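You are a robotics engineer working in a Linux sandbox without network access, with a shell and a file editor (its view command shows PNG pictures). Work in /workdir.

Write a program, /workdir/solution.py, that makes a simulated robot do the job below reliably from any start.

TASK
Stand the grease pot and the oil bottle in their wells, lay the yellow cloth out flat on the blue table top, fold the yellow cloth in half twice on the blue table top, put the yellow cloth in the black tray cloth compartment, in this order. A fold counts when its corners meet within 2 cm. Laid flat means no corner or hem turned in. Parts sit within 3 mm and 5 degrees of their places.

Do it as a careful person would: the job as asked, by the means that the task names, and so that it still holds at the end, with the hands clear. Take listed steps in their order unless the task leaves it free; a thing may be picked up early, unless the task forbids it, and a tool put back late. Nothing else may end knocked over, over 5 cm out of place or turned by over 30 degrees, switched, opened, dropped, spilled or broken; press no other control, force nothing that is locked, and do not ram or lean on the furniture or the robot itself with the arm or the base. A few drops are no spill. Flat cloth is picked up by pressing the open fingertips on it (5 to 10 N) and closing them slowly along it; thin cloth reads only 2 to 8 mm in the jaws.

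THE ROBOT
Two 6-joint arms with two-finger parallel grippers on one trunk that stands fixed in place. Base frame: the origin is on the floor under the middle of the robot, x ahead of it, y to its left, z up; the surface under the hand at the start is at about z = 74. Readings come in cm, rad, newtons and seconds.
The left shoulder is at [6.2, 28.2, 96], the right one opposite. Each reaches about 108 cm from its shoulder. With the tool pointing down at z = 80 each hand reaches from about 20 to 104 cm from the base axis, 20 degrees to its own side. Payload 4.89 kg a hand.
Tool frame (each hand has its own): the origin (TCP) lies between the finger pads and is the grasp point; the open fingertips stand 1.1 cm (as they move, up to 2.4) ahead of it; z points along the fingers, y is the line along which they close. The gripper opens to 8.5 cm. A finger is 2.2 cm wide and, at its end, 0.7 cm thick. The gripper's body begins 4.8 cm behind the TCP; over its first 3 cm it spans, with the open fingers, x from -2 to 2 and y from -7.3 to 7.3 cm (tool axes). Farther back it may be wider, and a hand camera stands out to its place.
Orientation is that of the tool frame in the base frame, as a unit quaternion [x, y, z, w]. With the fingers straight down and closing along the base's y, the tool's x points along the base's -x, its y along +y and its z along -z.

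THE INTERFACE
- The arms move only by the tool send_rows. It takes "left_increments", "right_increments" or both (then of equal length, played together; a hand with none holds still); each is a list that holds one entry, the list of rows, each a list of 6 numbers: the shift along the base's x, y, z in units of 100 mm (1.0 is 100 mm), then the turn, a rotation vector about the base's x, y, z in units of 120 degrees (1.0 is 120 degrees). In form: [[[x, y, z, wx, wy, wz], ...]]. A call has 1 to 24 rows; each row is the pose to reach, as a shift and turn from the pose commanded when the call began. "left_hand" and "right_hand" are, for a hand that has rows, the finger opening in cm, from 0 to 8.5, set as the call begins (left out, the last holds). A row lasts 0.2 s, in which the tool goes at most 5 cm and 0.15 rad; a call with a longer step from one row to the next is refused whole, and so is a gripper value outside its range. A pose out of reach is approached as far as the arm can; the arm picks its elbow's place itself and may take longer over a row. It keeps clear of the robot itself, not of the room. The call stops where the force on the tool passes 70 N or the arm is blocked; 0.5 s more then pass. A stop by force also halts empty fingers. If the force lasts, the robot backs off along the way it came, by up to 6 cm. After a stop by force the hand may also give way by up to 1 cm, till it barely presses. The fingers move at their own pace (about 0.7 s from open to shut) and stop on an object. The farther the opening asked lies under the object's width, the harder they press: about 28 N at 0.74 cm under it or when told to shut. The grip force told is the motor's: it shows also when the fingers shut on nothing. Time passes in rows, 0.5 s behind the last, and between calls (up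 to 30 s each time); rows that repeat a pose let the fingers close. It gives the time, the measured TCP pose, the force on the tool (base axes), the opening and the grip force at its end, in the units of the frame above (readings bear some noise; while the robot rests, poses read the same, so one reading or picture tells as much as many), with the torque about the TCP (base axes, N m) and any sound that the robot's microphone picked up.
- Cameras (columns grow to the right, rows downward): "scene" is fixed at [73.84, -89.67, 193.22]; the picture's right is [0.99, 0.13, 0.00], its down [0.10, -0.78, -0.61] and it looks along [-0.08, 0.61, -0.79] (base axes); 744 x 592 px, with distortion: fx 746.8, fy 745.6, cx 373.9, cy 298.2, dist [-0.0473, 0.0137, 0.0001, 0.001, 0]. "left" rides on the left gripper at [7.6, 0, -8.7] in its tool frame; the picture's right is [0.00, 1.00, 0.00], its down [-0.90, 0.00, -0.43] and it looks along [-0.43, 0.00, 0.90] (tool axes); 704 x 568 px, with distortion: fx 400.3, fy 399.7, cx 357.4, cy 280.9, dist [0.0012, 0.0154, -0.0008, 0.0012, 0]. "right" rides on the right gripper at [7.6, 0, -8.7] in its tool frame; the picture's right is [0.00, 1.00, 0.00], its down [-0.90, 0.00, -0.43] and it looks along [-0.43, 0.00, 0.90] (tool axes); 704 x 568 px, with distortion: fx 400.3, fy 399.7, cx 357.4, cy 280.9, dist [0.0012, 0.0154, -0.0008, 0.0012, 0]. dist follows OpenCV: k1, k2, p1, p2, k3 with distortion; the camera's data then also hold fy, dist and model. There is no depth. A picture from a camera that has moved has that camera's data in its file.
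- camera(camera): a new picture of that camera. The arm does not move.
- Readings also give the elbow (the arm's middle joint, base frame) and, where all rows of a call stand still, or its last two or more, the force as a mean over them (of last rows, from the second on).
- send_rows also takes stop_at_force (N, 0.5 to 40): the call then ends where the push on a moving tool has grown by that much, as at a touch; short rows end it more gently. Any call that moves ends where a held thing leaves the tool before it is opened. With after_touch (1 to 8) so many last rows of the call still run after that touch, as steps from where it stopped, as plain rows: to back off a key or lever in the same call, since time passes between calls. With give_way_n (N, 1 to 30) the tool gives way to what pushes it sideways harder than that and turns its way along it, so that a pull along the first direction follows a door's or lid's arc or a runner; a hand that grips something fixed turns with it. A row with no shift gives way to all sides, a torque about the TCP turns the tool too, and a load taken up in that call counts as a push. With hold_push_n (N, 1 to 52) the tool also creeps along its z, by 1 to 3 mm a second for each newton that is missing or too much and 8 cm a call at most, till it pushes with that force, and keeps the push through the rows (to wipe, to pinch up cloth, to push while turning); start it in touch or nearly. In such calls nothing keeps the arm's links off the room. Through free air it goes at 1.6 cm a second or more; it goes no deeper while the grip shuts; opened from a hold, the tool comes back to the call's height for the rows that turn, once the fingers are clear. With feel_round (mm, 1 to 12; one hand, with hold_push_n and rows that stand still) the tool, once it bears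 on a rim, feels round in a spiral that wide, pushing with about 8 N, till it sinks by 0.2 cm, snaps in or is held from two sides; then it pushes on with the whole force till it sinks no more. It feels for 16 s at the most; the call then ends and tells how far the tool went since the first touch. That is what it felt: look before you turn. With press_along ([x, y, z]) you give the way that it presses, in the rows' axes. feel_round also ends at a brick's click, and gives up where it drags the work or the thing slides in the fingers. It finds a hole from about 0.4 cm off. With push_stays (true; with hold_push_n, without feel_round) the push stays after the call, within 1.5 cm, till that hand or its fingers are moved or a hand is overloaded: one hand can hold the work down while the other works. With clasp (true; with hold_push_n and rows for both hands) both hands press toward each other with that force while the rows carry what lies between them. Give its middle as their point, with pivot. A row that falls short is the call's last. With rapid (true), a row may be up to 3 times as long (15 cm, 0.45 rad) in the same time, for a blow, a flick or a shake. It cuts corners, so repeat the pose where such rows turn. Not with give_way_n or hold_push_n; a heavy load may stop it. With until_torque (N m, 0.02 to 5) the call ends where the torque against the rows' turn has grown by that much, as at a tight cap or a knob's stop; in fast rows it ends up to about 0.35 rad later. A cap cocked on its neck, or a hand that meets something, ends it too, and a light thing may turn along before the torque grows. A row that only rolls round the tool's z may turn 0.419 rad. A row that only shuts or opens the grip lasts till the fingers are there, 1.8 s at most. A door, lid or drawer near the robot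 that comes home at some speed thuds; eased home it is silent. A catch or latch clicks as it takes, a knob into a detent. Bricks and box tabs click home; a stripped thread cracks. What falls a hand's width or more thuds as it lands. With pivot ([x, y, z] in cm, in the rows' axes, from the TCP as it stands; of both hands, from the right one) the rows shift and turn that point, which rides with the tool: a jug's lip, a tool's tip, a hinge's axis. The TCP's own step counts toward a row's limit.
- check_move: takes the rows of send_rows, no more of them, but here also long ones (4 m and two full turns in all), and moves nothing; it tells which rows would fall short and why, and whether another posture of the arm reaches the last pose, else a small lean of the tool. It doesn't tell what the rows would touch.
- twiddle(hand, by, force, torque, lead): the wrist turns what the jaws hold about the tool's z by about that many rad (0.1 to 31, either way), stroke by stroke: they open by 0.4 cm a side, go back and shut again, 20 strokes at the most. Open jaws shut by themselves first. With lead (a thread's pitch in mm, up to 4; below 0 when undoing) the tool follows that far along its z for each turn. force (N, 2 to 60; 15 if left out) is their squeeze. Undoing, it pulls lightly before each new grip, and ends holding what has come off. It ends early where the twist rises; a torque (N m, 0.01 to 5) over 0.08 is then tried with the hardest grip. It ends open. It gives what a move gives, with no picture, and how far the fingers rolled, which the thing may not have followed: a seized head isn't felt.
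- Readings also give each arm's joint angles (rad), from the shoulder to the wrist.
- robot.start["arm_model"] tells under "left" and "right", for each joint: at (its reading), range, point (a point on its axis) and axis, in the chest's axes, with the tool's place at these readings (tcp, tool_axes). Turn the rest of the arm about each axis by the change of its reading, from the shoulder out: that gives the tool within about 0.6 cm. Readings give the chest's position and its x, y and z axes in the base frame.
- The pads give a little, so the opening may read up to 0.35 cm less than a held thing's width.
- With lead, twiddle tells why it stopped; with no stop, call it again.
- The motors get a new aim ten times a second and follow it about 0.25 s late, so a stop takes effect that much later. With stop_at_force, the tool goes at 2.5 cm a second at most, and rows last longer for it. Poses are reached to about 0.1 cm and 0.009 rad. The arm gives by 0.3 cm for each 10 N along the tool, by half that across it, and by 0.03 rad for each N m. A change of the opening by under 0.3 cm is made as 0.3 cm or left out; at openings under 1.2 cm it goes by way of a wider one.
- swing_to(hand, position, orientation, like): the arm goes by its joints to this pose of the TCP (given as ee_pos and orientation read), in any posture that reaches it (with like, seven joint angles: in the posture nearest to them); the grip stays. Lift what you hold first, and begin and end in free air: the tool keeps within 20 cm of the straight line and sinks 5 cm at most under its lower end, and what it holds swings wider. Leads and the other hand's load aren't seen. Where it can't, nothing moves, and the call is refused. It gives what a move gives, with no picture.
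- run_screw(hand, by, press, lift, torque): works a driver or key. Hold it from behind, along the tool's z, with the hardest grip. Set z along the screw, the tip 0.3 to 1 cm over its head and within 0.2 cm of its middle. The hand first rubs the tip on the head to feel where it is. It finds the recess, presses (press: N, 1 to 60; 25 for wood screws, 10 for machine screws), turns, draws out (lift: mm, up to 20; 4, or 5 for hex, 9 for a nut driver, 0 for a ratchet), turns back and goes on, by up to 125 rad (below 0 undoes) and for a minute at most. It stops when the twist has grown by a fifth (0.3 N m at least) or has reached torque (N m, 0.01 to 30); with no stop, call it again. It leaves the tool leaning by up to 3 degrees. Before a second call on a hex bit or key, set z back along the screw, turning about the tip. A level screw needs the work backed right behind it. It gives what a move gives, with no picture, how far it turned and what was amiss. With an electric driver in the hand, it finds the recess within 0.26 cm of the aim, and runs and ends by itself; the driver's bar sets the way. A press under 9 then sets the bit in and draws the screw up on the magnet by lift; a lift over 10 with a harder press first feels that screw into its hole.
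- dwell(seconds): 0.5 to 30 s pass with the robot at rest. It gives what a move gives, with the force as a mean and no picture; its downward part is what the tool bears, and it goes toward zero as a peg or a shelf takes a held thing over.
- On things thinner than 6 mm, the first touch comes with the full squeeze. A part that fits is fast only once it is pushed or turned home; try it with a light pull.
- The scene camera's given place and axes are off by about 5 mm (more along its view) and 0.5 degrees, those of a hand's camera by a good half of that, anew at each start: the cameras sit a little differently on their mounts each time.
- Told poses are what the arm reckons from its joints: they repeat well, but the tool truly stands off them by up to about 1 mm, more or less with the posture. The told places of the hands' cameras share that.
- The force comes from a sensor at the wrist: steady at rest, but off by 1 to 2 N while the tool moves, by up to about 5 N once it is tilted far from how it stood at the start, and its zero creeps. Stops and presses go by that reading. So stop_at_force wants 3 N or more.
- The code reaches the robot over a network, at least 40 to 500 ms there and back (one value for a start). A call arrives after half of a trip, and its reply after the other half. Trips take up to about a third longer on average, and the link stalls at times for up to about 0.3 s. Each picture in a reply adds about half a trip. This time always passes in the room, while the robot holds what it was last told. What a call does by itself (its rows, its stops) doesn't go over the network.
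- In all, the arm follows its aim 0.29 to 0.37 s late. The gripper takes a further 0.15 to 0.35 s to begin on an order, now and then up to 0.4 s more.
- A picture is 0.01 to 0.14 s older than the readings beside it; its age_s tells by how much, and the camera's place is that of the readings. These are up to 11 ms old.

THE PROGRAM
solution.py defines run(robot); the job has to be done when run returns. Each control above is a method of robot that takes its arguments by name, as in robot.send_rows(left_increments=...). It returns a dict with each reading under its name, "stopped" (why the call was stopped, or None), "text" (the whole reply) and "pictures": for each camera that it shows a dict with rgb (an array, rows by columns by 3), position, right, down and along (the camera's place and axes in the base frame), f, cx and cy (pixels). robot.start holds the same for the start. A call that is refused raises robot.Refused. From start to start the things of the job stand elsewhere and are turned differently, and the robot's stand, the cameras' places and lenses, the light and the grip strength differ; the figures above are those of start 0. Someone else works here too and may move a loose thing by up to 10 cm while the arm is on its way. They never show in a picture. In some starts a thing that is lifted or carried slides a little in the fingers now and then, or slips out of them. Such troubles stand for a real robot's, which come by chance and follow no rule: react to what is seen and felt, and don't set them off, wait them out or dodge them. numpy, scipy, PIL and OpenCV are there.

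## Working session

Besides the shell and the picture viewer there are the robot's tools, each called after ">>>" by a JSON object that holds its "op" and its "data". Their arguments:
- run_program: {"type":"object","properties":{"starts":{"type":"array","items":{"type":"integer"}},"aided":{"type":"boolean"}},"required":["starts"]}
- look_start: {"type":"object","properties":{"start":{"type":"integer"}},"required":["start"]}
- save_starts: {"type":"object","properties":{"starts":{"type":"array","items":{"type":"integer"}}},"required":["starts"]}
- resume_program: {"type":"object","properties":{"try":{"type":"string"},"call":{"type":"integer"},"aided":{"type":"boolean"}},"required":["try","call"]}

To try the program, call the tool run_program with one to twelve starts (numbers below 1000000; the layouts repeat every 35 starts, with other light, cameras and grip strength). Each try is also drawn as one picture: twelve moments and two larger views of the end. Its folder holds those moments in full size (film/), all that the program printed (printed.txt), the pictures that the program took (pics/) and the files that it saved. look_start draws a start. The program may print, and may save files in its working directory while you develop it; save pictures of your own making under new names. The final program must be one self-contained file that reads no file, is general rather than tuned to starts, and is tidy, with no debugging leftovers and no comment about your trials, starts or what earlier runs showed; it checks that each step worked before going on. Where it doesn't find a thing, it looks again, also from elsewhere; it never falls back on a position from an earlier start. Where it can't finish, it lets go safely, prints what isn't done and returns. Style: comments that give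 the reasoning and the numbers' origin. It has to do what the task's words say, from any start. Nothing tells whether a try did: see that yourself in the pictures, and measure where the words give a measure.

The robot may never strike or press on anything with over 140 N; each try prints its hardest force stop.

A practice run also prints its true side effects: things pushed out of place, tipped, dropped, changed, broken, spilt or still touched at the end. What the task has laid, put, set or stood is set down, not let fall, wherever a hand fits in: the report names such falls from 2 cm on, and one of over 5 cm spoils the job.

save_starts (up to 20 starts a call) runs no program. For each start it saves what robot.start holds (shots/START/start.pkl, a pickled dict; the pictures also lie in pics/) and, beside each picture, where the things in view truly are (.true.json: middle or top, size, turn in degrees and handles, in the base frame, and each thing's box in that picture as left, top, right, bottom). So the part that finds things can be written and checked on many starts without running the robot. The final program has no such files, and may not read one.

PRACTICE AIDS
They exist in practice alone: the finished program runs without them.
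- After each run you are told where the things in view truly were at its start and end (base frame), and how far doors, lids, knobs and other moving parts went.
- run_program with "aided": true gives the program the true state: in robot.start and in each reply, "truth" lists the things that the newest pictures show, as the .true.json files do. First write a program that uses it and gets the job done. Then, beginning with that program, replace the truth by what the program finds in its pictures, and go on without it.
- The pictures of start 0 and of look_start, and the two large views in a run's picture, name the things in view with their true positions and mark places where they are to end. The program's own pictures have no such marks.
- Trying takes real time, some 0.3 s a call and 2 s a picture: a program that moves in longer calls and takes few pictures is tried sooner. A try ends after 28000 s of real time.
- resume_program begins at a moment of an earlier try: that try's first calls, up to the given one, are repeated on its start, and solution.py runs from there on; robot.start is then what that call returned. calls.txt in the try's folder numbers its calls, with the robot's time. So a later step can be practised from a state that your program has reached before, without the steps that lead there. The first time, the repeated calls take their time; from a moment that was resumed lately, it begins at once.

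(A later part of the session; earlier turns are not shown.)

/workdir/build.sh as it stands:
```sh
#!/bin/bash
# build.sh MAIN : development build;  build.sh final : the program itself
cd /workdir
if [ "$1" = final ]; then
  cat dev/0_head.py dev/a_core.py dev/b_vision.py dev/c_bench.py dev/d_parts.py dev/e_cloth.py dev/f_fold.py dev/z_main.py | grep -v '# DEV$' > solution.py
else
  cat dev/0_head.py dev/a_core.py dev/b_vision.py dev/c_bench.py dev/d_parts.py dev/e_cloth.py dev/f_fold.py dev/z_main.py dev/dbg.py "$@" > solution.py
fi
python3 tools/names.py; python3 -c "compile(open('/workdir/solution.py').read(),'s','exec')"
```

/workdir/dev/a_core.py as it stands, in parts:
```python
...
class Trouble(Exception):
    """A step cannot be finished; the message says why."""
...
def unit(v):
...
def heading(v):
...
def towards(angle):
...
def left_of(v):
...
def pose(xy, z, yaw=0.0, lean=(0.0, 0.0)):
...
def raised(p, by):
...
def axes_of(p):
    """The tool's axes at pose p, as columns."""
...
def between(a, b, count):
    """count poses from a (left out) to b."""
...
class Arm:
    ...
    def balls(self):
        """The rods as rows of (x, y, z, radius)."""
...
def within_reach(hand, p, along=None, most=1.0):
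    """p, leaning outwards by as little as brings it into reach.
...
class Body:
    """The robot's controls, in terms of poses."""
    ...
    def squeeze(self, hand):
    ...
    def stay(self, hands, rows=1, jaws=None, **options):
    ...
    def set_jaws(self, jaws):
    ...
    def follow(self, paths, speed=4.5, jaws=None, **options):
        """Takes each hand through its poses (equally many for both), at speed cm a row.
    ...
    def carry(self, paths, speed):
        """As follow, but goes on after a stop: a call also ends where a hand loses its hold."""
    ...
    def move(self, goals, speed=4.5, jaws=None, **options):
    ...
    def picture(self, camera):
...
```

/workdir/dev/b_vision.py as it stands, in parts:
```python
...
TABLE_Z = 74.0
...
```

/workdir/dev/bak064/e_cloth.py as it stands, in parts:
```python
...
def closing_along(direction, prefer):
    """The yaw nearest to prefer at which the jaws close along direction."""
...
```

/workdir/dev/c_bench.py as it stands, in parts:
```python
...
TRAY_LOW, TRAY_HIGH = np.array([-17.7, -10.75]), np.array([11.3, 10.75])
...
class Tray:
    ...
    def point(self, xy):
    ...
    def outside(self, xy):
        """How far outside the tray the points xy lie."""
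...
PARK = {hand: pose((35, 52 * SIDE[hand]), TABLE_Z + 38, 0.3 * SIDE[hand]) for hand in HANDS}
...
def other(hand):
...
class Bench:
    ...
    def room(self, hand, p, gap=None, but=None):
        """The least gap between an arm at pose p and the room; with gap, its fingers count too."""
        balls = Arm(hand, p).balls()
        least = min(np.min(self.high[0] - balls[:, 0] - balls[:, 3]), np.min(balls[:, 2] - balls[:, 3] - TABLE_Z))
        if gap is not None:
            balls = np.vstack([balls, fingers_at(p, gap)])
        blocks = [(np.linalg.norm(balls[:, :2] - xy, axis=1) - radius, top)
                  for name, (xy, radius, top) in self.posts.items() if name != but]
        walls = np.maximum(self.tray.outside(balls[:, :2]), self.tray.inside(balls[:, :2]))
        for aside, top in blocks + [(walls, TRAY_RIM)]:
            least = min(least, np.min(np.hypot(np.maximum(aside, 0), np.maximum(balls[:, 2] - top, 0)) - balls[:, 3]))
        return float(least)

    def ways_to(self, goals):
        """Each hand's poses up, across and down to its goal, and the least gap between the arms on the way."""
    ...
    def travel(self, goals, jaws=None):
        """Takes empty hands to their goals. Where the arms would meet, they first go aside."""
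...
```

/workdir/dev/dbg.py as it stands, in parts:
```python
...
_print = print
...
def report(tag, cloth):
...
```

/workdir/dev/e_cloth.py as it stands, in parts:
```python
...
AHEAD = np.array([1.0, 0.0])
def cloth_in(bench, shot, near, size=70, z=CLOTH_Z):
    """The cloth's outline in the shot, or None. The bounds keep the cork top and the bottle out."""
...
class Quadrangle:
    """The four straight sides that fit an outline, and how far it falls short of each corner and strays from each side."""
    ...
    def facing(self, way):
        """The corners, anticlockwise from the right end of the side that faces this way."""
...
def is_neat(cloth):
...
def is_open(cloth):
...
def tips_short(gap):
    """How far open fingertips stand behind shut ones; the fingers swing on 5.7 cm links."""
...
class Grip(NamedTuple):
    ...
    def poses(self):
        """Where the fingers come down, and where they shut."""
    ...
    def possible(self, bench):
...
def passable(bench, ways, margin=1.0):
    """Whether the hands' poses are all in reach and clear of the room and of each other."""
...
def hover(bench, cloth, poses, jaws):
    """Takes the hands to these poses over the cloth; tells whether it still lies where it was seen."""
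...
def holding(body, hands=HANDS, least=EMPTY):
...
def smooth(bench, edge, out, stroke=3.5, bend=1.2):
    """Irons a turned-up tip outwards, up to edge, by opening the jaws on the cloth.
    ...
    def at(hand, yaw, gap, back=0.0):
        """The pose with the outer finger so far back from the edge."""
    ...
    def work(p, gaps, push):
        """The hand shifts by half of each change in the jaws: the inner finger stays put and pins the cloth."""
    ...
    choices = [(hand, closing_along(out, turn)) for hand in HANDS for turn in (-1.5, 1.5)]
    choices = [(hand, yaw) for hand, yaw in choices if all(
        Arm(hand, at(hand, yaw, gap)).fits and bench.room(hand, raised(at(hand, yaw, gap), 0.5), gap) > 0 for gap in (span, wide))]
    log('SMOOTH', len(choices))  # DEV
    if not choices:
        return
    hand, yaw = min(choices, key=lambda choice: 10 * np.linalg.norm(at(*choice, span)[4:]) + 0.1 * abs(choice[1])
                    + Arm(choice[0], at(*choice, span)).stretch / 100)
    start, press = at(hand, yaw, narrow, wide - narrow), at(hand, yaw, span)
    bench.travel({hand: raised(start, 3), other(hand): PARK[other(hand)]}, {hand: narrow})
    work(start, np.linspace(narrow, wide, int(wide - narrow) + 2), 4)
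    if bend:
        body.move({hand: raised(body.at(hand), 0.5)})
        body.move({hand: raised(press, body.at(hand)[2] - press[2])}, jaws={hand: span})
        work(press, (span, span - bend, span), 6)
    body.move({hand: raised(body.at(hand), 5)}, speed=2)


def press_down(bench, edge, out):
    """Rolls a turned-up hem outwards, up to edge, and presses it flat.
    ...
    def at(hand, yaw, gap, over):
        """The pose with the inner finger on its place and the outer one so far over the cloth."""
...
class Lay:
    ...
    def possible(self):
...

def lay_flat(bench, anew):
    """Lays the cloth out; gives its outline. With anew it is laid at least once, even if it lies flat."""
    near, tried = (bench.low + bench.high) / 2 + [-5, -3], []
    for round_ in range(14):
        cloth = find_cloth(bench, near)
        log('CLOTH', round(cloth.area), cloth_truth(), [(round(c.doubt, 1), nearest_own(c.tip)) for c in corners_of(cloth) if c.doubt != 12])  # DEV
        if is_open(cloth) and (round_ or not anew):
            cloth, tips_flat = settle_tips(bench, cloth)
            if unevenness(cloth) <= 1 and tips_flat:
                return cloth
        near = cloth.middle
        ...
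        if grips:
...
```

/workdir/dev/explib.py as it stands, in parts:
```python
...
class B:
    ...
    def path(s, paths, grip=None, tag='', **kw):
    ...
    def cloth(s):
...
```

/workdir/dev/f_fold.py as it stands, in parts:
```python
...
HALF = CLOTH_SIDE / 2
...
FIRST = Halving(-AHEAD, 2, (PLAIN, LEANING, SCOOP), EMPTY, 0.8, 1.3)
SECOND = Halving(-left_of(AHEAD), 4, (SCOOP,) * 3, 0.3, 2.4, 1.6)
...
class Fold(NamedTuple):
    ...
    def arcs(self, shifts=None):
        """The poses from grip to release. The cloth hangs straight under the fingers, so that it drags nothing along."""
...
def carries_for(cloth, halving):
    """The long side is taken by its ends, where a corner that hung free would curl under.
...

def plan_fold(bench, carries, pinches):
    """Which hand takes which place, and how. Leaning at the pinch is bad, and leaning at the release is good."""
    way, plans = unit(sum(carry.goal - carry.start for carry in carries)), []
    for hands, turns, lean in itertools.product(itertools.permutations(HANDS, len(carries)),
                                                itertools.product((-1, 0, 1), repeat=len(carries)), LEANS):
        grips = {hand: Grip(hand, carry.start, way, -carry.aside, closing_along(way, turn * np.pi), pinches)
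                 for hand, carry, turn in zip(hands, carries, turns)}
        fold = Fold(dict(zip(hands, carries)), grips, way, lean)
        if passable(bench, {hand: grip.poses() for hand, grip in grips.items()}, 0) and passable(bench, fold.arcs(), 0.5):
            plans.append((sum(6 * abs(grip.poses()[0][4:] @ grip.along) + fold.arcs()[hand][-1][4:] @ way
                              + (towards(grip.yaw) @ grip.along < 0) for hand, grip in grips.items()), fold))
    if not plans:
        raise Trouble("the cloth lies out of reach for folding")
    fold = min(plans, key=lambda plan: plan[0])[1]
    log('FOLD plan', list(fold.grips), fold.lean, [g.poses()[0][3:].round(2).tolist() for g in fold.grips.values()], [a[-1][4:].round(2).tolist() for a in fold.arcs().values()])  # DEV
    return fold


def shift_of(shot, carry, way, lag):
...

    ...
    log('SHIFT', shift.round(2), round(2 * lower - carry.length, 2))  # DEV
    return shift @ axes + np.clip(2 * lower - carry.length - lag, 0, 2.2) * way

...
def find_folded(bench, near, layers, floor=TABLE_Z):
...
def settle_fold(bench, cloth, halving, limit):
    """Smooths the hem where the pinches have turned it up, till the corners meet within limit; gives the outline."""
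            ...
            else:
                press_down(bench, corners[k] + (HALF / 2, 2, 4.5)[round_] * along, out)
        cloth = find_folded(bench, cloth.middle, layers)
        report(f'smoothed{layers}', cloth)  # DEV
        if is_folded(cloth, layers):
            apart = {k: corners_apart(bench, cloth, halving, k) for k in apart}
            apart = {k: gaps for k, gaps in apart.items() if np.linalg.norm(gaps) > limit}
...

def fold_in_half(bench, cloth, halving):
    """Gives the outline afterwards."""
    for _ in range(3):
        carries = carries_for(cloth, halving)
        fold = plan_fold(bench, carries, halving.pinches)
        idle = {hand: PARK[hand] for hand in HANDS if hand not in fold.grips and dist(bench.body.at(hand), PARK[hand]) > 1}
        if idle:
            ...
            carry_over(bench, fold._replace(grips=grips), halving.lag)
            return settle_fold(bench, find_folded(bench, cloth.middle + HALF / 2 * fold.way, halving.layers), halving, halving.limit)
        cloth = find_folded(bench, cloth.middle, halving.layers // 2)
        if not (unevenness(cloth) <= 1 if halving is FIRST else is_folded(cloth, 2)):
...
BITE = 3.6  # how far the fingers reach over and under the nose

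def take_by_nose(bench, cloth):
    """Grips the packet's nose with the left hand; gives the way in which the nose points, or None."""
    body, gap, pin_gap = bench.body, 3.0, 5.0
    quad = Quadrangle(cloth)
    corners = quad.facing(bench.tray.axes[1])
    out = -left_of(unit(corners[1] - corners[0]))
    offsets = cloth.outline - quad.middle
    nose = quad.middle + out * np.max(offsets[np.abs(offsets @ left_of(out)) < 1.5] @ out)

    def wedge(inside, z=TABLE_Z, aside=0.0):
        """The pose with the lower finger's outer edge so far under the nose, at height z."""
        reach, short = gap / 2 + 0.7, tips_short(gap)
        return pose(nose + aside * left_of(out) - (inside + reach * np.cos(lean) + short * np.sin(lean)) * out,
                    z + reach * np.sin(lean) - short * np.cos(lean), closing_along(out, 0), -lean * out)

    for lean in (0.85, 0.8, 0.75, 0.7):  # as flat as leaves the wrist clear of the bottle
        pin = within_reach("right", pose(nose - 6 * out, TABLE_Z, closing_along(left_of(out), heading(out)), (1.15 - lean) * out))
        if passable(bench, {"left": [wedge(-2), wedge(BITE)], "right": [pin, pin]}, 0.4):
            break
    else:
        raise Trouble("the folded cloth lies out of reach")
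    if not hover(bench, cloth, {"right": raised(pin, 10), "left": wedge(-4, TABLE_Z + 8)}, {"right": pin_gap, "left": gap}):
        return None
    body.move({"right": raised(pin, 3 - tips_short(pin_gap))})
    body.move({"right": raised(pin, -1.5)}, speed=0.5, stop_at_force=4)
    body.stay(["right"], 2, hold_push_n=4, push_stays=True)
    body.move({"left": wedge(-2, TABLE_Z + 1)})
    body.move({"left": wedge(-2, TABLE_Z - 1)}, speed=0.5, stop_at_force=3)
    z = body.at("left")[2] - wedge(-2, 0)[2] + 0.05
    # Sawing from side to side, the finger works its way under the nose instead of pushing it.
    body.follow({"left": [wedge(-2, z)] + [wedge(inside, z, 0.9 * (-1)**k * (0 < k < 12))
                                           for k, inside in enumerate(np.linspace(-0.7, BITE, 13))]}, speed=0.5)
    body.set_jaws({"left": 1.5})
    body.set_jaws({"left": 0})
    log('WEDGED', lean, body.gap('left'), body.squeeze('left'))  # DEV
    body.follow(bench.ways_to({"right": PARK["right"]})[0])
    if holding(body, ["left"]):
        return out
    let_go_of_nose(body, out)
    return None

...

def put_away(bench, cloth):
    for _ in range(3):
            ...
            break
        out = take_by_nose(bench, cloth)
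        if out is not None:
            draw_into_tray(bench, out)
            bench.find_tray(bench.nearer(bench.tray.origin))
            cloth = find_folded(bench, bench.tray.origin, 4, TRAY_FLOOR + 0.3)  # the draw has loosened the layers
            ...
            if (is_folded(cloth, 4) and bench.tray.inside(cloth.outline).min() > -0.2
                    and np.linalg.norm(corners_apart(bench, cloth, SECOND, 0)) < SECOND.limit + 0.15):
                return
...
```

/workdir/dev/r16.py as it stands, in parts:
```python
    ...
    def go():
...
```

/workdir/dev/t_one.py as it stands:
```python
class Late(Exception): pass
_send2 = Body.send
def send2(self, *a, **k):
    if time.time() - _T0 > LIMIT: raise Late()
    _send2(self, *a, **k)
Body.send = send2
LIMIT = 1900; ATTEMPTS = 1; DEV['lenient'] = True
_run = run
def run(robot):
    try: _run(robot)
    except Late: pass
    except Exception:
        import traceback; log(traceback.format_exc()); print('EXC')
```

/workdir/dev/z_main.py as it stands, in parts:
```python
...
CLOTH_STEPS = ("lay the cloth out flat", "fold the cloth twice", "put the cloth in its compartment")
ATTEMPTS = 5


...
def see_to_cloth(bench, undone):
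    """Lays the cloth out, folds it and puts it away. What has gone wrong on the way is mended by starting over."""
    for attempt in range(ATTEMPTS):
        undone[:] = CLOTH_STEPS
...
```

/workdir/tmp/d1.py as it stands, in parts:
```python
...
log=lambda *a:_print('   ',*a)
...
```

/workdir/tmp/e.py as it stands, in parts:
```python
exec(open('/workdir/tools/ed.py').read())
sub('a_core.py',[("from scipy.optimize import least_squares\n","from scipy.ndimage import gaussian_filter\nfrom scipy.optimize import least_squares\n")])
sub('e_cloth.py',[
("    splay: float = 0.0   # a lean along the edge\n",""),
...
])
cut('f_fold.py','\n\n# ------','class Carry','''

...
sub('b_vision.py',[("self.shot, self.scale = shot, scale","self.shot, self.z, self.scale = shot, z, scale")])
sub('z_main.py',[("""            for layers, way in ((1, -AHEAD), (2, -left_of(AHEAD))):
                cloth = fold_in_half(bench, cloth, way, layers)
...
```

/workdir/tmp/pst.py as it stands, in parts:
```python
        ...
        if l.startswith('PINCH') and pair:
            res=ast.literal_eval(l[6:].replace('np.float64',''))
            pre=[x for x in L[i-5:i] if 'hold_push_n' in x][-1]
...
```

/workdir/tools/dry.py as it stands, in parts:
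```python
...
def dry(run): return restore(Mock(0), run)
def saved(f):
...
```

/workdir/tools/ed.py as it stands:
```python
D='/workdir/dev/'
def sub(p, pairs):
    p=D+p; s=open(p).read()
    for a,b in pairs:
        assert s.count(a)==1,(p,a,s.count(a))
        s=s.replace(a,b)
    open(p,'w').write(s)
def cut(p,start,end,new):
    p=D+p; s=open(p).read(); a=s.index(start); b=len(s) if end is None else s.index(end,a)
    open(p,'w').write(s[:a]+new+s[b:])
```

```bash
cd /workdir && RAW=1 python3 tools/pick.py 3 560 065_start813:376,397,406,408,437,439 2>&1 | tail -1; grep -A3 -B12 '^SHIFT .-1.12' runs/065_start813/log.txt | cut -c1-170
```

```text
   #382 PIC right lies_as_seen-<genexpr>-hover ([[41.8, -29.0, 75.1], [41.6, 1.7, 74.2], [41.7, 2.4, 74.1], [41.9, -29.1, 74.1]], 0.51, 75.3)
   #383 [ 1350] t=684.8 n=3   r [50.03, 1.52, 75.51, -0.01, 0.0, -0.08] F[-0.2, 0.4, 1.0] g3.53/0.1 
   #384 [ 1357] t=686.6 n=5  {'stop_at_force': 4} r [49.97, 1.61, 74.01, -0.01, 0.0, -0.08] F[0.1, 0.5, 1.9] g3.53/0.2 stopped in row 5 (right hand): the force on the too
   #385 [ 1363] t=687.9 n=2  {'hold_push_n': 6} r [49.98, 1.64, 73.99, -0.01, 0.0, -0.07] F[-0.9, -0.4, 5.5] g3.53/0.3 
   #386 [ 1373] t=689.5 n=4  {'hold_push_n': 5} r [49.98, 0.21, 73.99, -0.01, -0.0, -0.07] F[-0.5, 2.8, 4.0] g3.57/1.9 
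   #387 [ 1383] t=691.3 n=2 {'right': 2.5} {'hold_push_n': 7} r [49.98, 0.17, 74.03, -0.01, -0.0, -0.07] F[-1.3, 3.8, 5.7] g2.48/2.0 
   #388 [ 1394] t=692.9 n=2 {'right': 1.5} {'hold_push_n': 7} r [49.96, 0.07, 74.07, -0.01, 0.0, -0.08] F[-1.0, 0.1, 6.6] g1.61/2.2 
   #389 [ 1406] t=694.5 n=1 {'right': 0}  r [49.99, -0.0, 74.11, -0.01, 0.0, -0.08] F[-1.7, -0.4, 8.8] g0.35/24.1 
   #390 [ 1422] t=696.9 n=8   r [49.97, 0.06, 75.36, -0.01, 0.0, -0.08] F[0.1, 0.3, -0.2] g0.35/23.7 
PINCH [('r', (3.5, 0.7, 0.08, 1.5), (0.35, 24.1), 0.35, 23.7)]
   #391 [ 1454] t=701.7 n=20   r [49.8, -21.89, 78.19, -0.01, 0.0, 0.54] F[-0.9, -1.1, -0.5] g0.35/23.7 
   #392 PIC right carry_over-fold_in_half-see_to_cloth ([[42.0, -27.8, 75.2], [42.8, -19.9, 79.4], [43.9, -19.4, 79.9], [42.0, -27.8, 74.1]], 0.25, 80.5)
SHIFT [-1.12 -0.12] 0.51
   #393 [ 1469] t=703.6 n=4   r [49.89, -23.73, 75.93, -0.01, 0.01, 0.6] F[-1.0, -1.4, -0.6] g0.35/23.6 
HELD [(0.35, [-1.0, -1.4, -0.6])]
   #394 [ 1478] t=705.0 n=1 {'right': 2.5}  r [49.88, -23.73, 75.94, -0.01, -0.0, 0.61] F[-1.2, -1.4, -0.1] g2.55/0.1 
```

View /workdir/tmp/m.jpg

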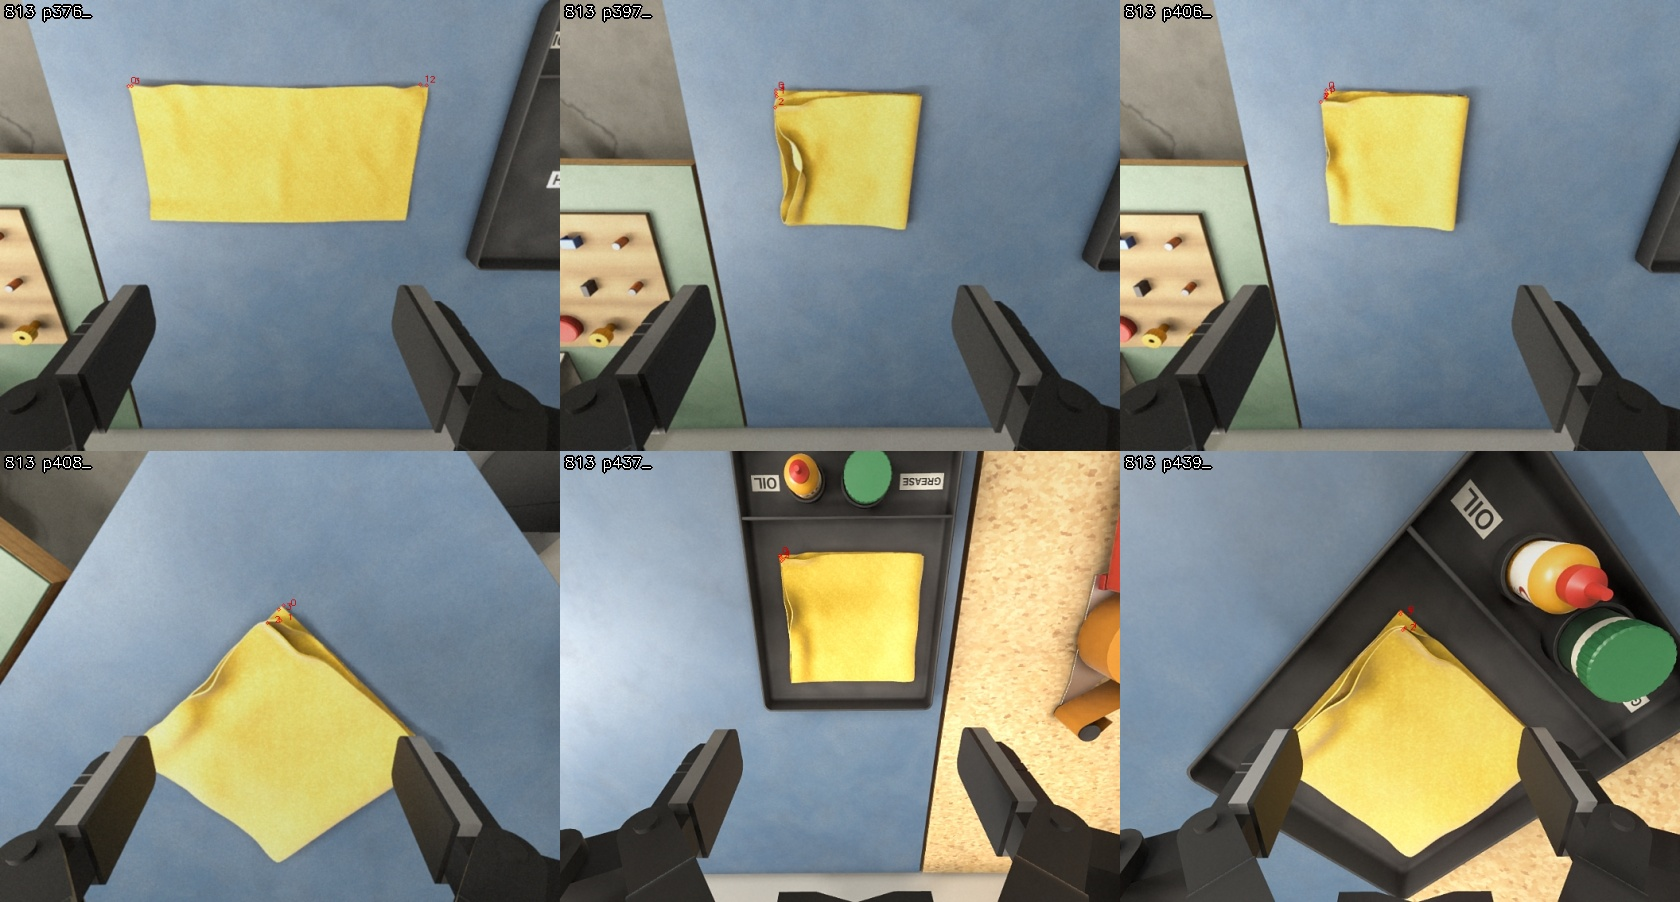

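```bash
cd /workdir && for s in 810 812 813 814 816 819; do echo "== $s"; awk '/^   #/{n=$1} /^CLOTH/{printf "\n%s A%s ", n,$2} /^PAIR/{printf "pair%s%s ", $2,($NF=="flip"?"F":"")} /^TAUT/{printf "w%s ", $2} /^FETCH/{printf "FETCH "} /^RETRY/{printf "retry "} /^TIP/{printf "t%s(%s,%s|%s) ", $2,$3,$4,substr($5,3)} /^QUAD/{printf "Q%s%s,%s,%s ", $3,$4,$5,$6} /^FLAT DONE/{print "DONE",n; exit}' runs/065_start$s/log.txt; echo; done | cut -c1-520
```

```text
== 810

#96 A248 pair0.86F w24.0 
#115 A904 t0(-0.08,0.08|0.7/0.1) t1(0.35,0.82|0.7/1.0) t2(-0.1,0.66|0.7/0.7) t3(0.69,0.83|2.3/0.0) t1(0.19,0.41|0.4/0.6) t3(0.28,0.02|0.7/0.0) Q[30.931.2,31.1,29.4] pair-0.72F w28.1 
#188 A975 t0(0.25,0.67|0.1/0.9) t1(0.18,0.33|0.4/0.4) t2(0.61,0.98|0.9/1.3) t3(0.55,1.24|0.7/1.3) t2(0.42,0.82|0.3/1.0) t3(0.1,0.66|1.8/0.9) t2(0.46,0.99|0.5/1.0) t2(0.26,0.58|0.2/0.7) Q[31.531.5,31.4,30.9] DONE #284

== 812

#146 A250 pair0.78 w26.7 
#165 A899 t0(-0.05,0.07|0.5/0.1) t1(0.23,0.0|0.7/0.0) t2(0.3,2.0|0.9/1.8) t3(0.94,1.02|1.3/0.1) t2(-0.09,0.34|0.1/0.3) t3(0.52,0.65|0.2/0.0) t3(0.33,0.41|0.7/0.0) Q[29.831.3,31.5,31.6] pair-0.72F w28.1 
#253 A982 t0(0.62,1.4|1.2/1.6) t1(0.23,0.0|0.2/0.0) t2(0.55,1.0|1.1/1.6) t3(0.86,1.16|2.0/1.2) t0(0.47,0.82|0.6/0.9) t2(1.07,0.83|1.7/1.1) t3(0.13,0.33|1.0/0.4) t0(0.39,0.83|0.6/0.9) t2(0.46,1.08|0.7/1.2) t0(0.3,0.59|0.5/0.8) t2(0.32,0.58|0.3/0.9) Q[31.731.6,31.7,31. DONE #404

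== 813

#257 A254 pair0.91 w29.0 
#277 A970 t0(-0.02,0.0|0.2/0.1) t1(0.73,1.16|0.9/1.3) t2(0.35,0.43|0.4/0.0) t3(0.64,-0.34|0.7/0.0) t1(0.32,0.42|0.3/0.5) t3(0.24,0.08|0.3/0.0) Q[31.931.1,30.6,31.7] DONE #328

== 814

#78 A215 pair0.52 retry w18.9 
#106 A612 pair-0.05F w23.7 
#125 A866 pair0.19F w29.5 
#144 A858 pair0.12F w26.7 
#164 A876 pair0.14F w28.8 
#183 A842 pair0.81F w24.2 
#203 A816 pair0.18F w41.3 
#225 A274 pair2.1 w28.4 
#245 A766 pair0.39F w28.2 
#264 A973 t0(1.43,0.44|2.5/0.0) t1(0.82,0.58|10.3/0.6) t2(inf,0.0|10.0/0.8) 
== 816

#82 A241 pair0.55 w23.1 
#101 A833 pair-0.55 w27.3 
#120 A912 t0(0.74,0.08|2.3/0.2) t1(0.11,0.0|1.7/0.0) t2(0.79,0.24|1.6/0.0) t3(0.41,1.14|0.7/0.0) t0(0.14,0.16|0.7/0.2) t2(0.07,0.0|0.2/0.0) t3(0.78,0.07|1.3/0.0) t3(0.81,0.19|1.4/0.0) Q[31.630.9,31.1,29.5] pair-0.73F w28.4 
#216 A919 t0(0.54,0.96|1.5/1.8) t1(0.18,0.83|0.4/0.9) t2(0.44,1.0|3.1/0.7) t3(0.26,0.08|2.5/1.0) t0(0.67,0.97|1.6/1.4) t1(0.28,0.57|2.7/0.7) t2(2.11,0.85|4.4/0.3) t0(0.46,0.9|1.6/1.4) t2(0.73,1.22|1.3/1.3) t0(0.41,1.16|0.9/1.2) t2(0.08,0.42|0.8/0.6) t0(0.38,0.66|0.5/0.8) Q[31.631.6,31.5,32. DONE #389

== 819

#68 A243 pair0.54F w34.8 
#88 A444 pair-0.26F w27.8 
#107 A936 t0(1.28,0.44|2.8/0.0) t1(0.2,0.08|4.3/0.1) t2(3.1,0.59|3.9/1.3) t3(0.45,0.69|1.6/0.0) t0(1.29,0.24|2.6/0.0) t2(0.22,1.0|0.4/1.1) t2(0.28,1.0|0.4/1.0) t2(0.2,0.67|0.3/0.8) Q[31.332.1,31.3,30.5] pair-0.43F w28.2 
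#215 A983 t0(1.79,0.68|2.6/0.8) t1(0.19,0.67|1.9/0.6) t2(2.2,0.58|2.7/1.2) t3(-0.44,1.26|7.0/1.4) t0(1.17,1.1|1.5/1.4) t2(1.92,1.09|2.3/1.1) t3(0.14,1.42|3.2/1.4) t0(1.29,1.03|1.4/1.4) t2(0.47,0.92|0.7/0.9) t3(0.74,1.34|1.7/1.4) t0(1.21,1.29|1.2/1.4) t2(0.68,0.92|0.3/0.9) t3(0.27,0.59|0.8/0.6) t0(1.15,1.29|1.2/1.4) t2(0.25,0.76|0.1/0.7) Q[31.831.5,31.6,31.5] pair-0.54F w28.5 
#460 A975 t0(0.23,0.08|0.6/0.0) t1(0.35,0.18|0.5/0.0) t2(-0.01,1.0|0.9/1.1) 
```

```bash
cd /workdir && mkdir -p dev/bak067 && cp dev/[0a-fz]_*.py dev/bak067/ && cat > tmp/e1.py <<'E'
exec(open('/workdir/tools/ed.py').read())
sub('c_bench.py',[
("""        blocks = [(np.linalg.norm(balls[:, :2] - xy, axis=1) - radius, top)
                  for name, (xy, radius, top) in self.posts.items() if name != but]
""","""        rims = 2.0 * (balls[:, 3] >= 5)  # the joints' housings are drums, whose rims stand out from the balls
        blocks = [(np.linalg.norm(balls[:, :2] - xy, axis=1) - radius - rims, top + rims)
                  for name, (xy, radius, top) in self.posts.items() if name != but]
""")])
sub('e_cloth.py',[
("""    start, press = at(hand, yaw, narrow, wide - narrow), at(hand, yaw, span)
    bench.travel({hand: raised(start, 3), other(hand): PARK[other(hand)]}, {hand: narrow})
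    work(start, np.linspace(narrow, wide, int(wide - narrow) + 2), 4)
    if bend:
        body.move({hand: raised(body.at(hand), 0.5)})
        body.move({hand: raised(press, body.at(hand)[2] - press[2])}, jaws={hand: span})
        work(press, (span, span - bend, span), 6)
""","""    start, press = at(hand, yaw, narrow, wide - narrow), at(hand, yaw, span)
    bench.travel({hand: raised(start if stroke else press, 3), other(hand): PARK[other(hand)]}, {hand: narrow if stroke else span})
    if stroke:
        work(start, np.linspace(narrow, wide, int(wide - narrow) + 2), 4)
    if stroke and bend:
        body.move({hand: raised(body.at(hand), 0.5)})
        body.move({hand: raised(press, body.at(hand)[2] - press[2])}, jaws={hand: span})
    if bend:
        work(press, (span, span - bend, span), 6)
"""),
("""        if is_open(cloth) and (round_ or not anew):
""","""        if is_open(cloth) and (round_ or not anew) and has_room(bench, cloth):
"""),
("def lay_flat(bench, anew):",'''def has_room(bench, cloth):
    """Whether the open cloth lies square, all on the blue top, and with room for the fingers beside the tray."""
    corners = Quadrangle(cloth).facing(AHEAD)
    return (abs(heading(corners[0] - corners[3])) < 0.3 and bench.tray.outside(cloth.outline).min() > 3
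            and np.all(corners > bench.low) and np.all(corners < bench.high))


def lay_flat(bench, anew):'''),
])
sub('f_fold.py',[
("""        if passable(bench, {hand: grip.poses() for hand, grip in grips.items()}, 0) and passable(bench, fold.arcs(), 0.5):
""","""        if (all(grip.possible(bench) for grip in grips.values())
                and passable(bench, {hand: grip.poses() for hand, grip in grips.items()}, 0) and passable(bench, fold.arcs(), 0.5)):
"""),
("np.clip(2 * lower - carry.length - lag, 0, 2.2)","np.clip(2 * lower - carry.length - lag, 0, 1.3)"),
("""                press_down(bench, corners[k] + (HALF / 2, 2, 4.5)[round_] * along, out)
""","""                press_down(bench, corners[k] + (HALF / 2, 2, 4.5)[round_] * along, out)
                if round_ == 0:
                    report('before4', find_folded(bench, cloth.middle, layers))  # DEV
                    smooth(bench, corners[k] - unit(out - along), unit(out - along), 0, 1.1)
"""),
("def fold_in_half(bench, cloth, halving):\n    \"\"\"Gives the outline afterwards.\"\"\"","def fold_in_half(bench, cloth, halving, leeway):\n    \"\"\"Gives the outline afterwards.\"\"\""),
("""            return settle_fold(bench, find_folded(bench, cloth.middle + HALF / 2 * fold.way, halving.layers), halving, halving.limit)
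""","""            cloth = find_folded(bench, cloth.middle + HALF / 2 * fold.way, halving.layers)
            return settle_fold(bench, cloth, halving, halving.limit + leeway)
"""),
("def put_away(bench, cloth):","def put_away(bench, cloth, leeway):"),
("""        out = take_by_nose(bench, cloth)
        if out is not None:
            draw_into_tray(bench, out)
""","""        hold = take_by_nose(bench, cloth)
        if hold:
            draw_into_tray(bench, *hold)
"""),
("< SECOND.limit + 0.15):","< SECOND.limit + leeway):"),
])
cut('f_fold.py','def take_by_nose(','def put_away(','''def take_by_nose(bench, cloth):
    """Grips the packet's nose with the left hand; gives the way in which the nose points and the hand's skew to it, or None."""
    body, gap, pin_gap = bench.body, 3.0, 5.0
    quad = Quadrangle(cloth)
    corners = quad.facing(bench.tray.axes[1])
    out = -left_of(unit(corners[1] - corners[0]))
    offsets = cloth.outline - quad.middle
    nose = quad.middle + out * np.max(offsets[np.abs(offsets @ left_of(out)) < 1.5] @ out)

    def wedge(inside, z=TABLE_Z, aside=0.0):
        """The pose with the lower finger's outer edge so far under the nose, at height z."""
        reach, short, back = gap / 2 + 0.7, tips_short(gap), towards(heading(out) + skew)
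        return pose(nose + aside * left_of(out) - inside * out - (reach * np.cos(lean) + short * np.sin(lean)) * back,
                    z + reach * np.sin(lean) - short * np.cos(lean), closing_along(back, 0), -lean * back)

    # As flat and as square to the nose as leaves the wrist clear of the bottle.
    for lean, skew in ((0.85, 0), (0.85, -0.1), (0.85, -0.2), (0.8, -0.2), (0.75, -0.3), (0.7, -0.4)):
        pin = within_reach("right", pose(nose - 6 * out, TABLE_Z, closing_along(left_of(out), heading(out)), (1.15 - lean) * out))
        if passable(bench, {"left": [wedge(-2), wedge(BITE)], "right": [pin, pin]}, 0.4):
            break
    else:
        raise Trouble("the folded cloth lies out of reach")
    if not hover(bench, cloth, {"right": raised(pin, 10), "left": wedge(-4, TABLE_Z + 8)}, {"right": pin_gap, "left": gap}):
        return None
    body.move({"right": raised(pin, 3 - tips_short(pin_gap))})
    body.move({"right": raised(pin, -1.5)}, speed=0.5, stop_at_force=4)
    body.stay(["right"], 2, hold_push_n=4, push_stays=True)
    body.move({"left": wedge(-2, TABLE_Z + 1)})
    body.move({"left": wedge(-2, TABLE_Z - 1)}, speed=0.5, stop_at_force=3)
    z = body.at("left")[2] - wedge(-2, 0)[2] + 0.05
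    for again in (False, True):
        # Sawing from side to side, the finger works its way under the nose instead of pushing it.
        body.follow({"left": [wedge(-2, z)] + [wedge(inside, z, 0.9 * (-1)**k * (0 < k < 12))
                                               for k, inside in enumerate(np.linspace(-0.7, BITE, 13))]}, speed=0.5)
        body.picture('left')  # DEV
        body.set_jaws({"left": 1.5})
        body.set_jaws({"left": 0})
        log('WEDGED', lean, skew, body.gap('left'), body.squeeze('left'))  # DEV
        if again or body.gap("left") < 0.6:  # four flat layers read 0.4, a nose that has been pushed up twice as much
            break
        body.set_jaws({"left": gap})
    body.follow(bench.ways_to({"right": PARK["right"]})[0])
    if holding(body, ["left"]):
        return out, skew
    let_go_of_nose(body, out)
    return None


def let_go_of_nose(body, out):
    body.set_jaws({"left": 2.5})
    off = body.at("left") + [*(1.5 * out), 0.5, 0, 0, 0]
    backwards = np.r_[-axes_of(off)[:, 2], 0, 0, 0]
    body.follow({"left": [off, off + 5 * backwards, raised(off + 6 * backwards, 5)]}, speed=1)


def draw_into_tray(bench, out, skew):
    """Draws the packet by its raised nose over the wall, with its open corners trailing, and lets go."""
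    body, across, tail = bench.body, bench.tray.axes[1], HALF - BITE
    start, back = body.at("left"), towards(heading(across) + skew)
    flat = np.linalg.norm(start[4:])
    stations = [(-4, 5, flat), (tail - 1, 5, flat), (tail + 1, 4.5, flat - 0.05), (tail + 2.85, 1.9, 0.7)]  # past the wall, height, lean
    way = [start + [*(0.3 * out), 1.5, 0, 0, 0], pose(start[:2] + 3 * out, TABLE_Z + 5, start[3], start[4:])]
    way += [pose(bench.tray.point((0, TRAY_LOW[1] + past)), TABLE_Z + z, closing_along(back, start[3]), -lean * back)
            for past, z, lean in stations]
    log('DRAW room', [round(min(bench.room('left', p) for p in between(a, b, 6)), 1) for a, b in zip([start] + way, way)])  # DEV
    body.carry({"left": way}, speed=1)
    let_go_of_nose(body, across)


''')
sub('z_main.py',[
("ATTEMPTS = 5\n","LEEWAYS = (0, 0, 0.1, 0.2, 0.3, 0.4)  # on the corners' limits, one for each attempt; the last is the task's 2 cm\n"),
("for attempt in range(ATTEMPTS):","for attempt, leeway in enumerate(LEEWAYS):"),
("fold_in_half(bench, cloth, halving)","fold_in_half(bench, cloth, halving, leeway)"),
("put_away(bench, cloth)","put_away(bench, cloth, leeway)")])
E
python3 tmp/e1.py; cat tools/dry.py; cat tmp/d1.py
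```

```text
"dry: the build's names, with a kinematic robot and a saved bench"
import sys, os, pickle, glob, copy, numpy as np
sys.path.insert(0,'/workdir/tools'); from pk import load
os.makedirs('/workdir/tmp/dry_start700', exist_ok=True); os.chdir('/workdir/tmp/dry_start700')
src=open('/workdir/tools/mock.py').read(); exec(src[:src.index('n = int(sys.argv[1])')])
exec(compile(open('/workdir/solution.py').read(),'solution.py','exec'))
np.set_printoptions(precision=2,suppress=True,linewidth=200)
def dry(run): return restore(Mock(0), run)
def saved(f):
    d=load(f); r=type('R',(),{})(); r.start=d['reply']; b=Body(r); h='left' if '_left_' in os.path.basename(f) else 'right'
    s=Shot(d['pic'],b.at(h),b.gap(h),d['mount']); s.truth={t['name']:t for t in d.get('truth') or []}; s.hand=h; return s
exec(open('/workdir/tools/dry.py').read())
log=lambda *a:_print('   ',*a)
for st in (735,746,781,704):
    run=f'064_start{st}'; d='/workdir/runs/'+run; bench=dry(run)
    fs=sorted(glob.glob(d+'/p*shift_of*'))
    for H,ff in ((FIRST,fs[:2]),(SECOND,fs[2:])):
        n=int(os.path.basename(ff[0])[1:4]); g=[x for x in sorted(glob.glob(d+'/p*find_cloth*')) if int(os.path.basename(x)[1:4])<n][-1]
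        s0=saved(g); cl=cloth_in(bench,s0,np.array(s0.truth['yellow cloth']['centre'][:2]))
        fold=plan_fold(bench,carries_for(cl,H),H.pinches)
        for f in ff:
            s=saved(f); _print(st,s.hand,shift_of(s,fold.carries[s.hand],fold.way,H.lag))
    c=Quadrangle(cl).facing(FIRST.way); press_down(bench,c[0],FIRST.way); smooth(bench,c[0],FIRST.way,4.5)
```

```bash
cd /workdir && ./build.sh dev/t_one.py && cat > tmp/d2.py <<'E'
exec(open('/workdir/tools/dry.py').read())
out=[]
log=lambda *a:out.append(a) if a[0] in('WEDGED','DRAW room') else None
hover=lambda *a:True
Body.picture=lambda *a:None
holding=lambda *a,**k:True
for d in sorted(glob.glob('/workdir/runs/06[345]_*')+glob.glob('/workdir/runs/055_*')):
    run=os.path.basename(d); fs=sorted(glob.glob(d+'/p*find_cloth*'))
    if not fs: continue
    bench=dry(run); res=[]; out.clear(); done=set()
    for f in fs[::-1]:
        s0=saved(f); t=s0.truth.get('yellow cloth')
        if not t: continue
        cl=cloth_in(bench,s0,np.array(t['centre'][:2]))
        if cl is None or not is_neat(cl): continue
        n=4 if cl.area<330 else 2 if cl.area<600 else 1
        if n in done or bench.tray.outside(cl.middle)<0: continue
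        done.add(n)
        try:
            if n==4:
                h=take_by_nose(bench,cl); draw_into_tray(bench,*h); res.append((out[0][1:3],out[-1][1]))
            else:
                H=(FIRST,SECOND)[n-1]; plan_fold(bench,carries_for(cl,H),H.pinches); res.append(f'ok{n}'+('' if n>1 or has_room(bench,cl) else 'NOROOM'))
        except Trouble as e: res.append(f'{n}:{e} {cl.middle.round()}')
    _print(run,res)
E
python3 tmp/d2.py 2>&1 | cut -c1-200
```

```text
undefined []
unused ['ATTEMPTS', 'START', '_picture', 'restore', 'stage']
055_start700 [((0.85, 0), [0.4, 2.1, 1.7, 1.5, 1.5, 1.1]), 'ok2', 'ok1']
055_start701 [((0.85, 0), [0.4, 2.1, 1.6, 1.5, 1.5, 1.1]), 'ok2', 'ok1']
055_start702 ['ok1', ((0.85, 0), [0.4, 2.1, 1.8, 1.5, 1.5, 1.1]), 'ok2']
055_start703 [((0.8, -0.2), [0.8, 2.6, 2.1, 2.0, 2.0, 1.0]), 'ok2', 'ok1']
055_start704 [((0.85, 0), [0.4, 2.1, 1.1, 1.5, 1.5, 1.1]), 'ok2', 'ok1']
055_start705 [((0.8, -0.2), [0.8, 2.6, 2.2, 2.0, 2.0, 1.0]), 'ok2', 'ok1']
055_start706 [((0.85, 0), [0.4, 2.1, 1.7, 1.5, 1.5, 1.1]), 'ok2', 'ok1']
055_start711 [((0.85, 0), [0.4, 2.1, 1.8, 1.5, 1.5, 1.1]), 'ok2', 'ok1']
055_start712 [((0.75, -0.3), [1.2, 3.0, 2.6, 2.6, 2.4, 0.8]), 'ok2', 'ok1']
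055_start724 ['1:the cloth lies out of reach for folding [ 59. -38.]', ((0.7, -0.4), [1.6, 3.4, 3.0, 3.1, 2.9, 0.6]), 'ok2']
055_start725 [((0.85, 0), [0.4, 2.1, 1.7, 1.5, 1.5, 1.1]), 'ok2', '1:the cloth lies out of reach for folding [ 62. -40.]']
055_start733 [((0.85, -0.2), [0.0, 1.7, 1.6, 1.6, 1.5, 1.0]), 'ok2', 'ok1']
063_start700 [((0.85, -0.1), [0.4, 2.1, 1.7, 1.5, 1.5, 1.1]), 'ok2', 'ok1']
063_start701 ['ok2', 'ok1']
063_start702 [((0.85, 0), [0.4, 2.1, 1.6, 1.5, 1.5, 1.1]), 'ok2', 'ok1']
063_start703 [((0.75, -0.3), [1.2, 3.0, 2.6, 2.6, 2.4, 0.8]), 'ok2', 'ok1']
063_start704 ['1:the cloth lies out of reach for folding [ 50. -21.]']
063_start711 [((0.85, 0), [0.4, 2.1, 1.6, 1.5, 1.5, 1.1]), 'ok2', 'ok1']
063_start735 [((0.85, 0), [0.4, 2.1, 1.8, 1.5, 1.5, 1.1]), 'ok2', 'ok1']
063_start736 [((0.85, 0), [0.4, 2.1, 1.6, 1.5, 1.5, 1.1]), 'ok2', 'ok1']
063_start737 [((0.85, 0), [0.4, 2.1, 1.8, 1.5, 1.5, 1.1]), 'ok2', 'ok1']
063_start738 [((0.8, -0.2), [0.8, 2.6, 2.2, 2.0, 2.0, 1.0]), 'ok2', 'ok1']
063_start739 ['ok2', 'ok1']
063_start746 [((0.85, -0.1), [0.4, 2.1, 1.5, 1.5, 1.5, 1.1]), 'ok2', 'ok1NOROOM']
064_start700 ['ok1']
064_start702 ['ok1']
064_start703 [((0.75, -0.3), [1.2, 3.0, 2.6, 2.6, 2.4, 0.8]), 'ok2', 'ok1']
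064_start704 [((0.85, 0), [0.4, 2.1, 1.6, 1.5, 1.5, 1.1]), 'ok2', 'ok1']
064_start711 [((0.85, -0.1), [0.4, 2.1, 1.8, 1.5, 1.5, 1.1]), 'ok2', 'ok1']
064_start735 [((0.85, -0.2), [0.4, 2.1, 1.8, 1.6, 1.5, 1.0]), 'ok2', 'ok1']
064_start737 ['ok1']
064_start738 ['ok2', 'ok1']
064_start739 [((0.85, 0), [0.4, 2.1, 1.6, 1.5, 1.5, 1.1]), 'ok2', 'ok1']
064_start746 [((0.85, 0), [0.4, 2.1, 1.6, 1.5, 1.5, 1.1]), 'ok2', 'ok1']
064_start772 ['1:the cloth lies out of reach for folding [ 51. -19.]']
064_start781 [((0.85, 0), [0.4, 2.1, 1.8, 1.5, 1.5, 1.1]), 'ok2', 'ok1']
065_start810 [((0.8, -0.2), [-0.3, 1.5, 2.1, 2.0, 2.0, 1.0]), 'ok2', 'ok1']
065_start812 ['ok2', 'ok1']
065_start813 [((0.85, -0.1), [0.4, 2.1, 1.8, 1.5, 1.5, 1.1]), 'ok2', 'ok1']
065_start814 ['ok1']
065_start816 ['ok2', 'ok1']
065_start817 ['2:the cloth lies out of reach for folding [ 56. -11.]', 'ok1NOROOM']
065_start818 [((0.75, -0.3), [1.2, 3.0, 2.5, 2.6, 2.4, 0.8]), 'ok2', 'ok1NOROOM']
065_start819 ['ok1']
065_start820 [((0.85, 0), [0.4, 2.1, 1.8, 1.5, 1.5, 1.1]), 'ok2', 'ok1']
065_start821 [((0.85, -0.2), [-0.0, 1.6, 1.7, 1.6, 1.5, 1.0]), 'ok2', 'ok1']
```

```bash
cd /workdir && cat > tmp/e1.py <<'E'
exec(open('/workdir/tools/ed.py').read())
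sub('c_bench.py',[
("""        rims = 2.0 * (balls[:, 3] >= 5)  # the joints' housings are drums, whose rims stand out from the balls
        blocks = [(np.linalg.norm(balls[:, :2] - xy, axis=1) - radius - rims, top + rims)
""","""        balls[balls[:, 3] >= 5, 3] += 1.5  # the joints' housings are drums, whose rims may catch on a small thing
        blocks = [(np.linalg.norm(balls[:, :2] - xy, axis=1) - radius, top)
""")])
cut('e_cloth.py','def has_room(','def lay_flat(','''def has_room(bench, cloth):
    """Whether the open cloth lies square, all on the blue top, clear of the tray, and in reach for folding."""
    corners = Quadrangle(cloth).facing(AHEAD)
    log('ROOM', round(heading(corners[0] - corners[3]), 2), bench.tray.outside(cloth.outline).min().round(1), (corners - bench.low).min().round(1))  # DEV
    return (abs(heading(corners[0] - corners[3])) < 0.35 and np.all(corners > bench.low) and np.all(corners < bench.high)
            and bench.tray.outside(cloth.outline).min() > 2.5 and plan_fold(bench, cloth, FIRST) is not None)


''')
sub('f_fold.py',[
('''def plan_fold(bench, carries, pinches):
    """Which hand takes which place, and how. Leaning at the pinch is bad, and leaning at the release is good."""
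    way, plans = unit(sum(carry.goal - carry.start for carry in carries)), []
''','''def plan_fold(bench, cloth, halving):
    """Which hand takes which place, and how, or None. Leaning at the pinch is bad, and leaning at the release is good."""
    carries, plans = carries_for(cloth, halving), []
    way = unit(sum(carry.goal - carry.start for carry in carries))
'''),
("closing_along(way, turn * np.pi), pinches)","closing_along(way, turn * np.pi), halving.pinches)"),
("""    if not plans:
        raise Trouble("the cloth lies out of reach for folding")
    fold = min(plans, key=lambda plan: plan[0])[1]
    log('FOLD plan', list(fold.grips), fold.lean, [g.poses()[0][3:].round(2).tolist() for g in fold.grips.values()], [a[-1][4:].round(2).tolist() for a in fold.arcs().values()])  # DEV
    return fold
""","""    return min(plans, key=lambda plan: plan[0])[1] if plans else None
"""),
("""        carries = carries_for(cloth, halving)
        fold = plan_fold(bench, carries, halving.pinches)
""","""        fold = plan_fold(bench, cloth, halving)
        if fold is None:
            raise Trouble("the cloth lies out of reach for folding")
        log('FOLD plan', list(fold.grips), fold.lean, [g.poses()[0][3:].round(2).tolist() for g in fold.grips.values()], [a[-1][4:].round(2).tolist() for a in fold.arcs().values()])  # DEV
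""")])
s=open('/workdir/tmp/d2.py').read()
s=s.replace("plan_fold(bench,carries_for(cl,H),H.pinches); res.append(f'ok{n}'+('' if n>1 or has_room(bench,cl) else 'NOROOM'))","res.append(('ok' if plan_fold(bench,cl,H) else 'NO')+f'{n}'+('' if n>1 or has_room(bench,cl) else f'NOROOM {out[-1]}'))").replace("'DRAW room')","'DRAW room','ROOM')").replace("res.append((out[0][1:3],out[-1][1]))","res.append((out[-2][1:3],min(out[-1][1][1:])))")
open('/workdir/tmp/d2.py','w').write(s)
E
python3 tmp/e1.py; sed -i 's/ATTEMPTS = 1;/LEEWAYS = (0,);/' dev/t_one.py; ./build.sh dev/t_one.py; python3 tmp/d2.py 2>&1 | grep -E 'NO|, -0|reach|Error' | sed 's/np.float64//g' | cut -c1-160
```

```text
undefined []
unused ['START', '_picture', 'restore', 'stage']
055_start703 [((0.85, -0.2), 1.0), 'ok2', 'ok1']
055_start705 [((0.85, -0.2), 1.0), 'ok2', 'ok1']
055_start712 [((0.8, -0.2), 1.0), 'ok2', 'ok1']
055_start724 ["NO1NOROOM ('ROOM', -0.16, (2.2), (1.6))", ((0.7, -0.4), 0.6), 'ok2']
055_start725 [((0.85, 0), 1.1), 'ok2', "NO1NOROOM ('ROOM', 0.0, (5.0), (12.3))"]
055_start733 [((0.85, -0.1), 1.1), 'ok2', 'ok1']
063_start703 [((0.8, -0.2), 1.0), 'ok2', 'ok1']
063_start704 ["NO1NOROOM ('ROOM', 0.01, (15.7), (1.7))"]
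063_start738 [((0.85, -0.2), 1.0), 'ok2', 'ok1']
064_start703 [((0.8, -0.2), 1.0), 'ok2', 'ok1']
064_start735 [((0.85, -0.1), 1.1), 'ok2', 'ok1']
064_start772 ["NO1NOROOM ('ROOM', -0.01, (14.9), (3.3))"]
065_start810 [((0.8, -0.2), 1.0), 'ok2', 'ok1']
065_start817 ['NO2', "ok1NOROOM ('ROOM', -0.06, (1.3), (12.3))"]
065_start818 [((0.8, -0.2), 1.0), 'ok2', "ok1NOROOM ('ROOM', 0.12, (1.3), (2.0))"]
065_start821 [((0.85, -0.1), 1.1), 'ok2', 'ok1']
```

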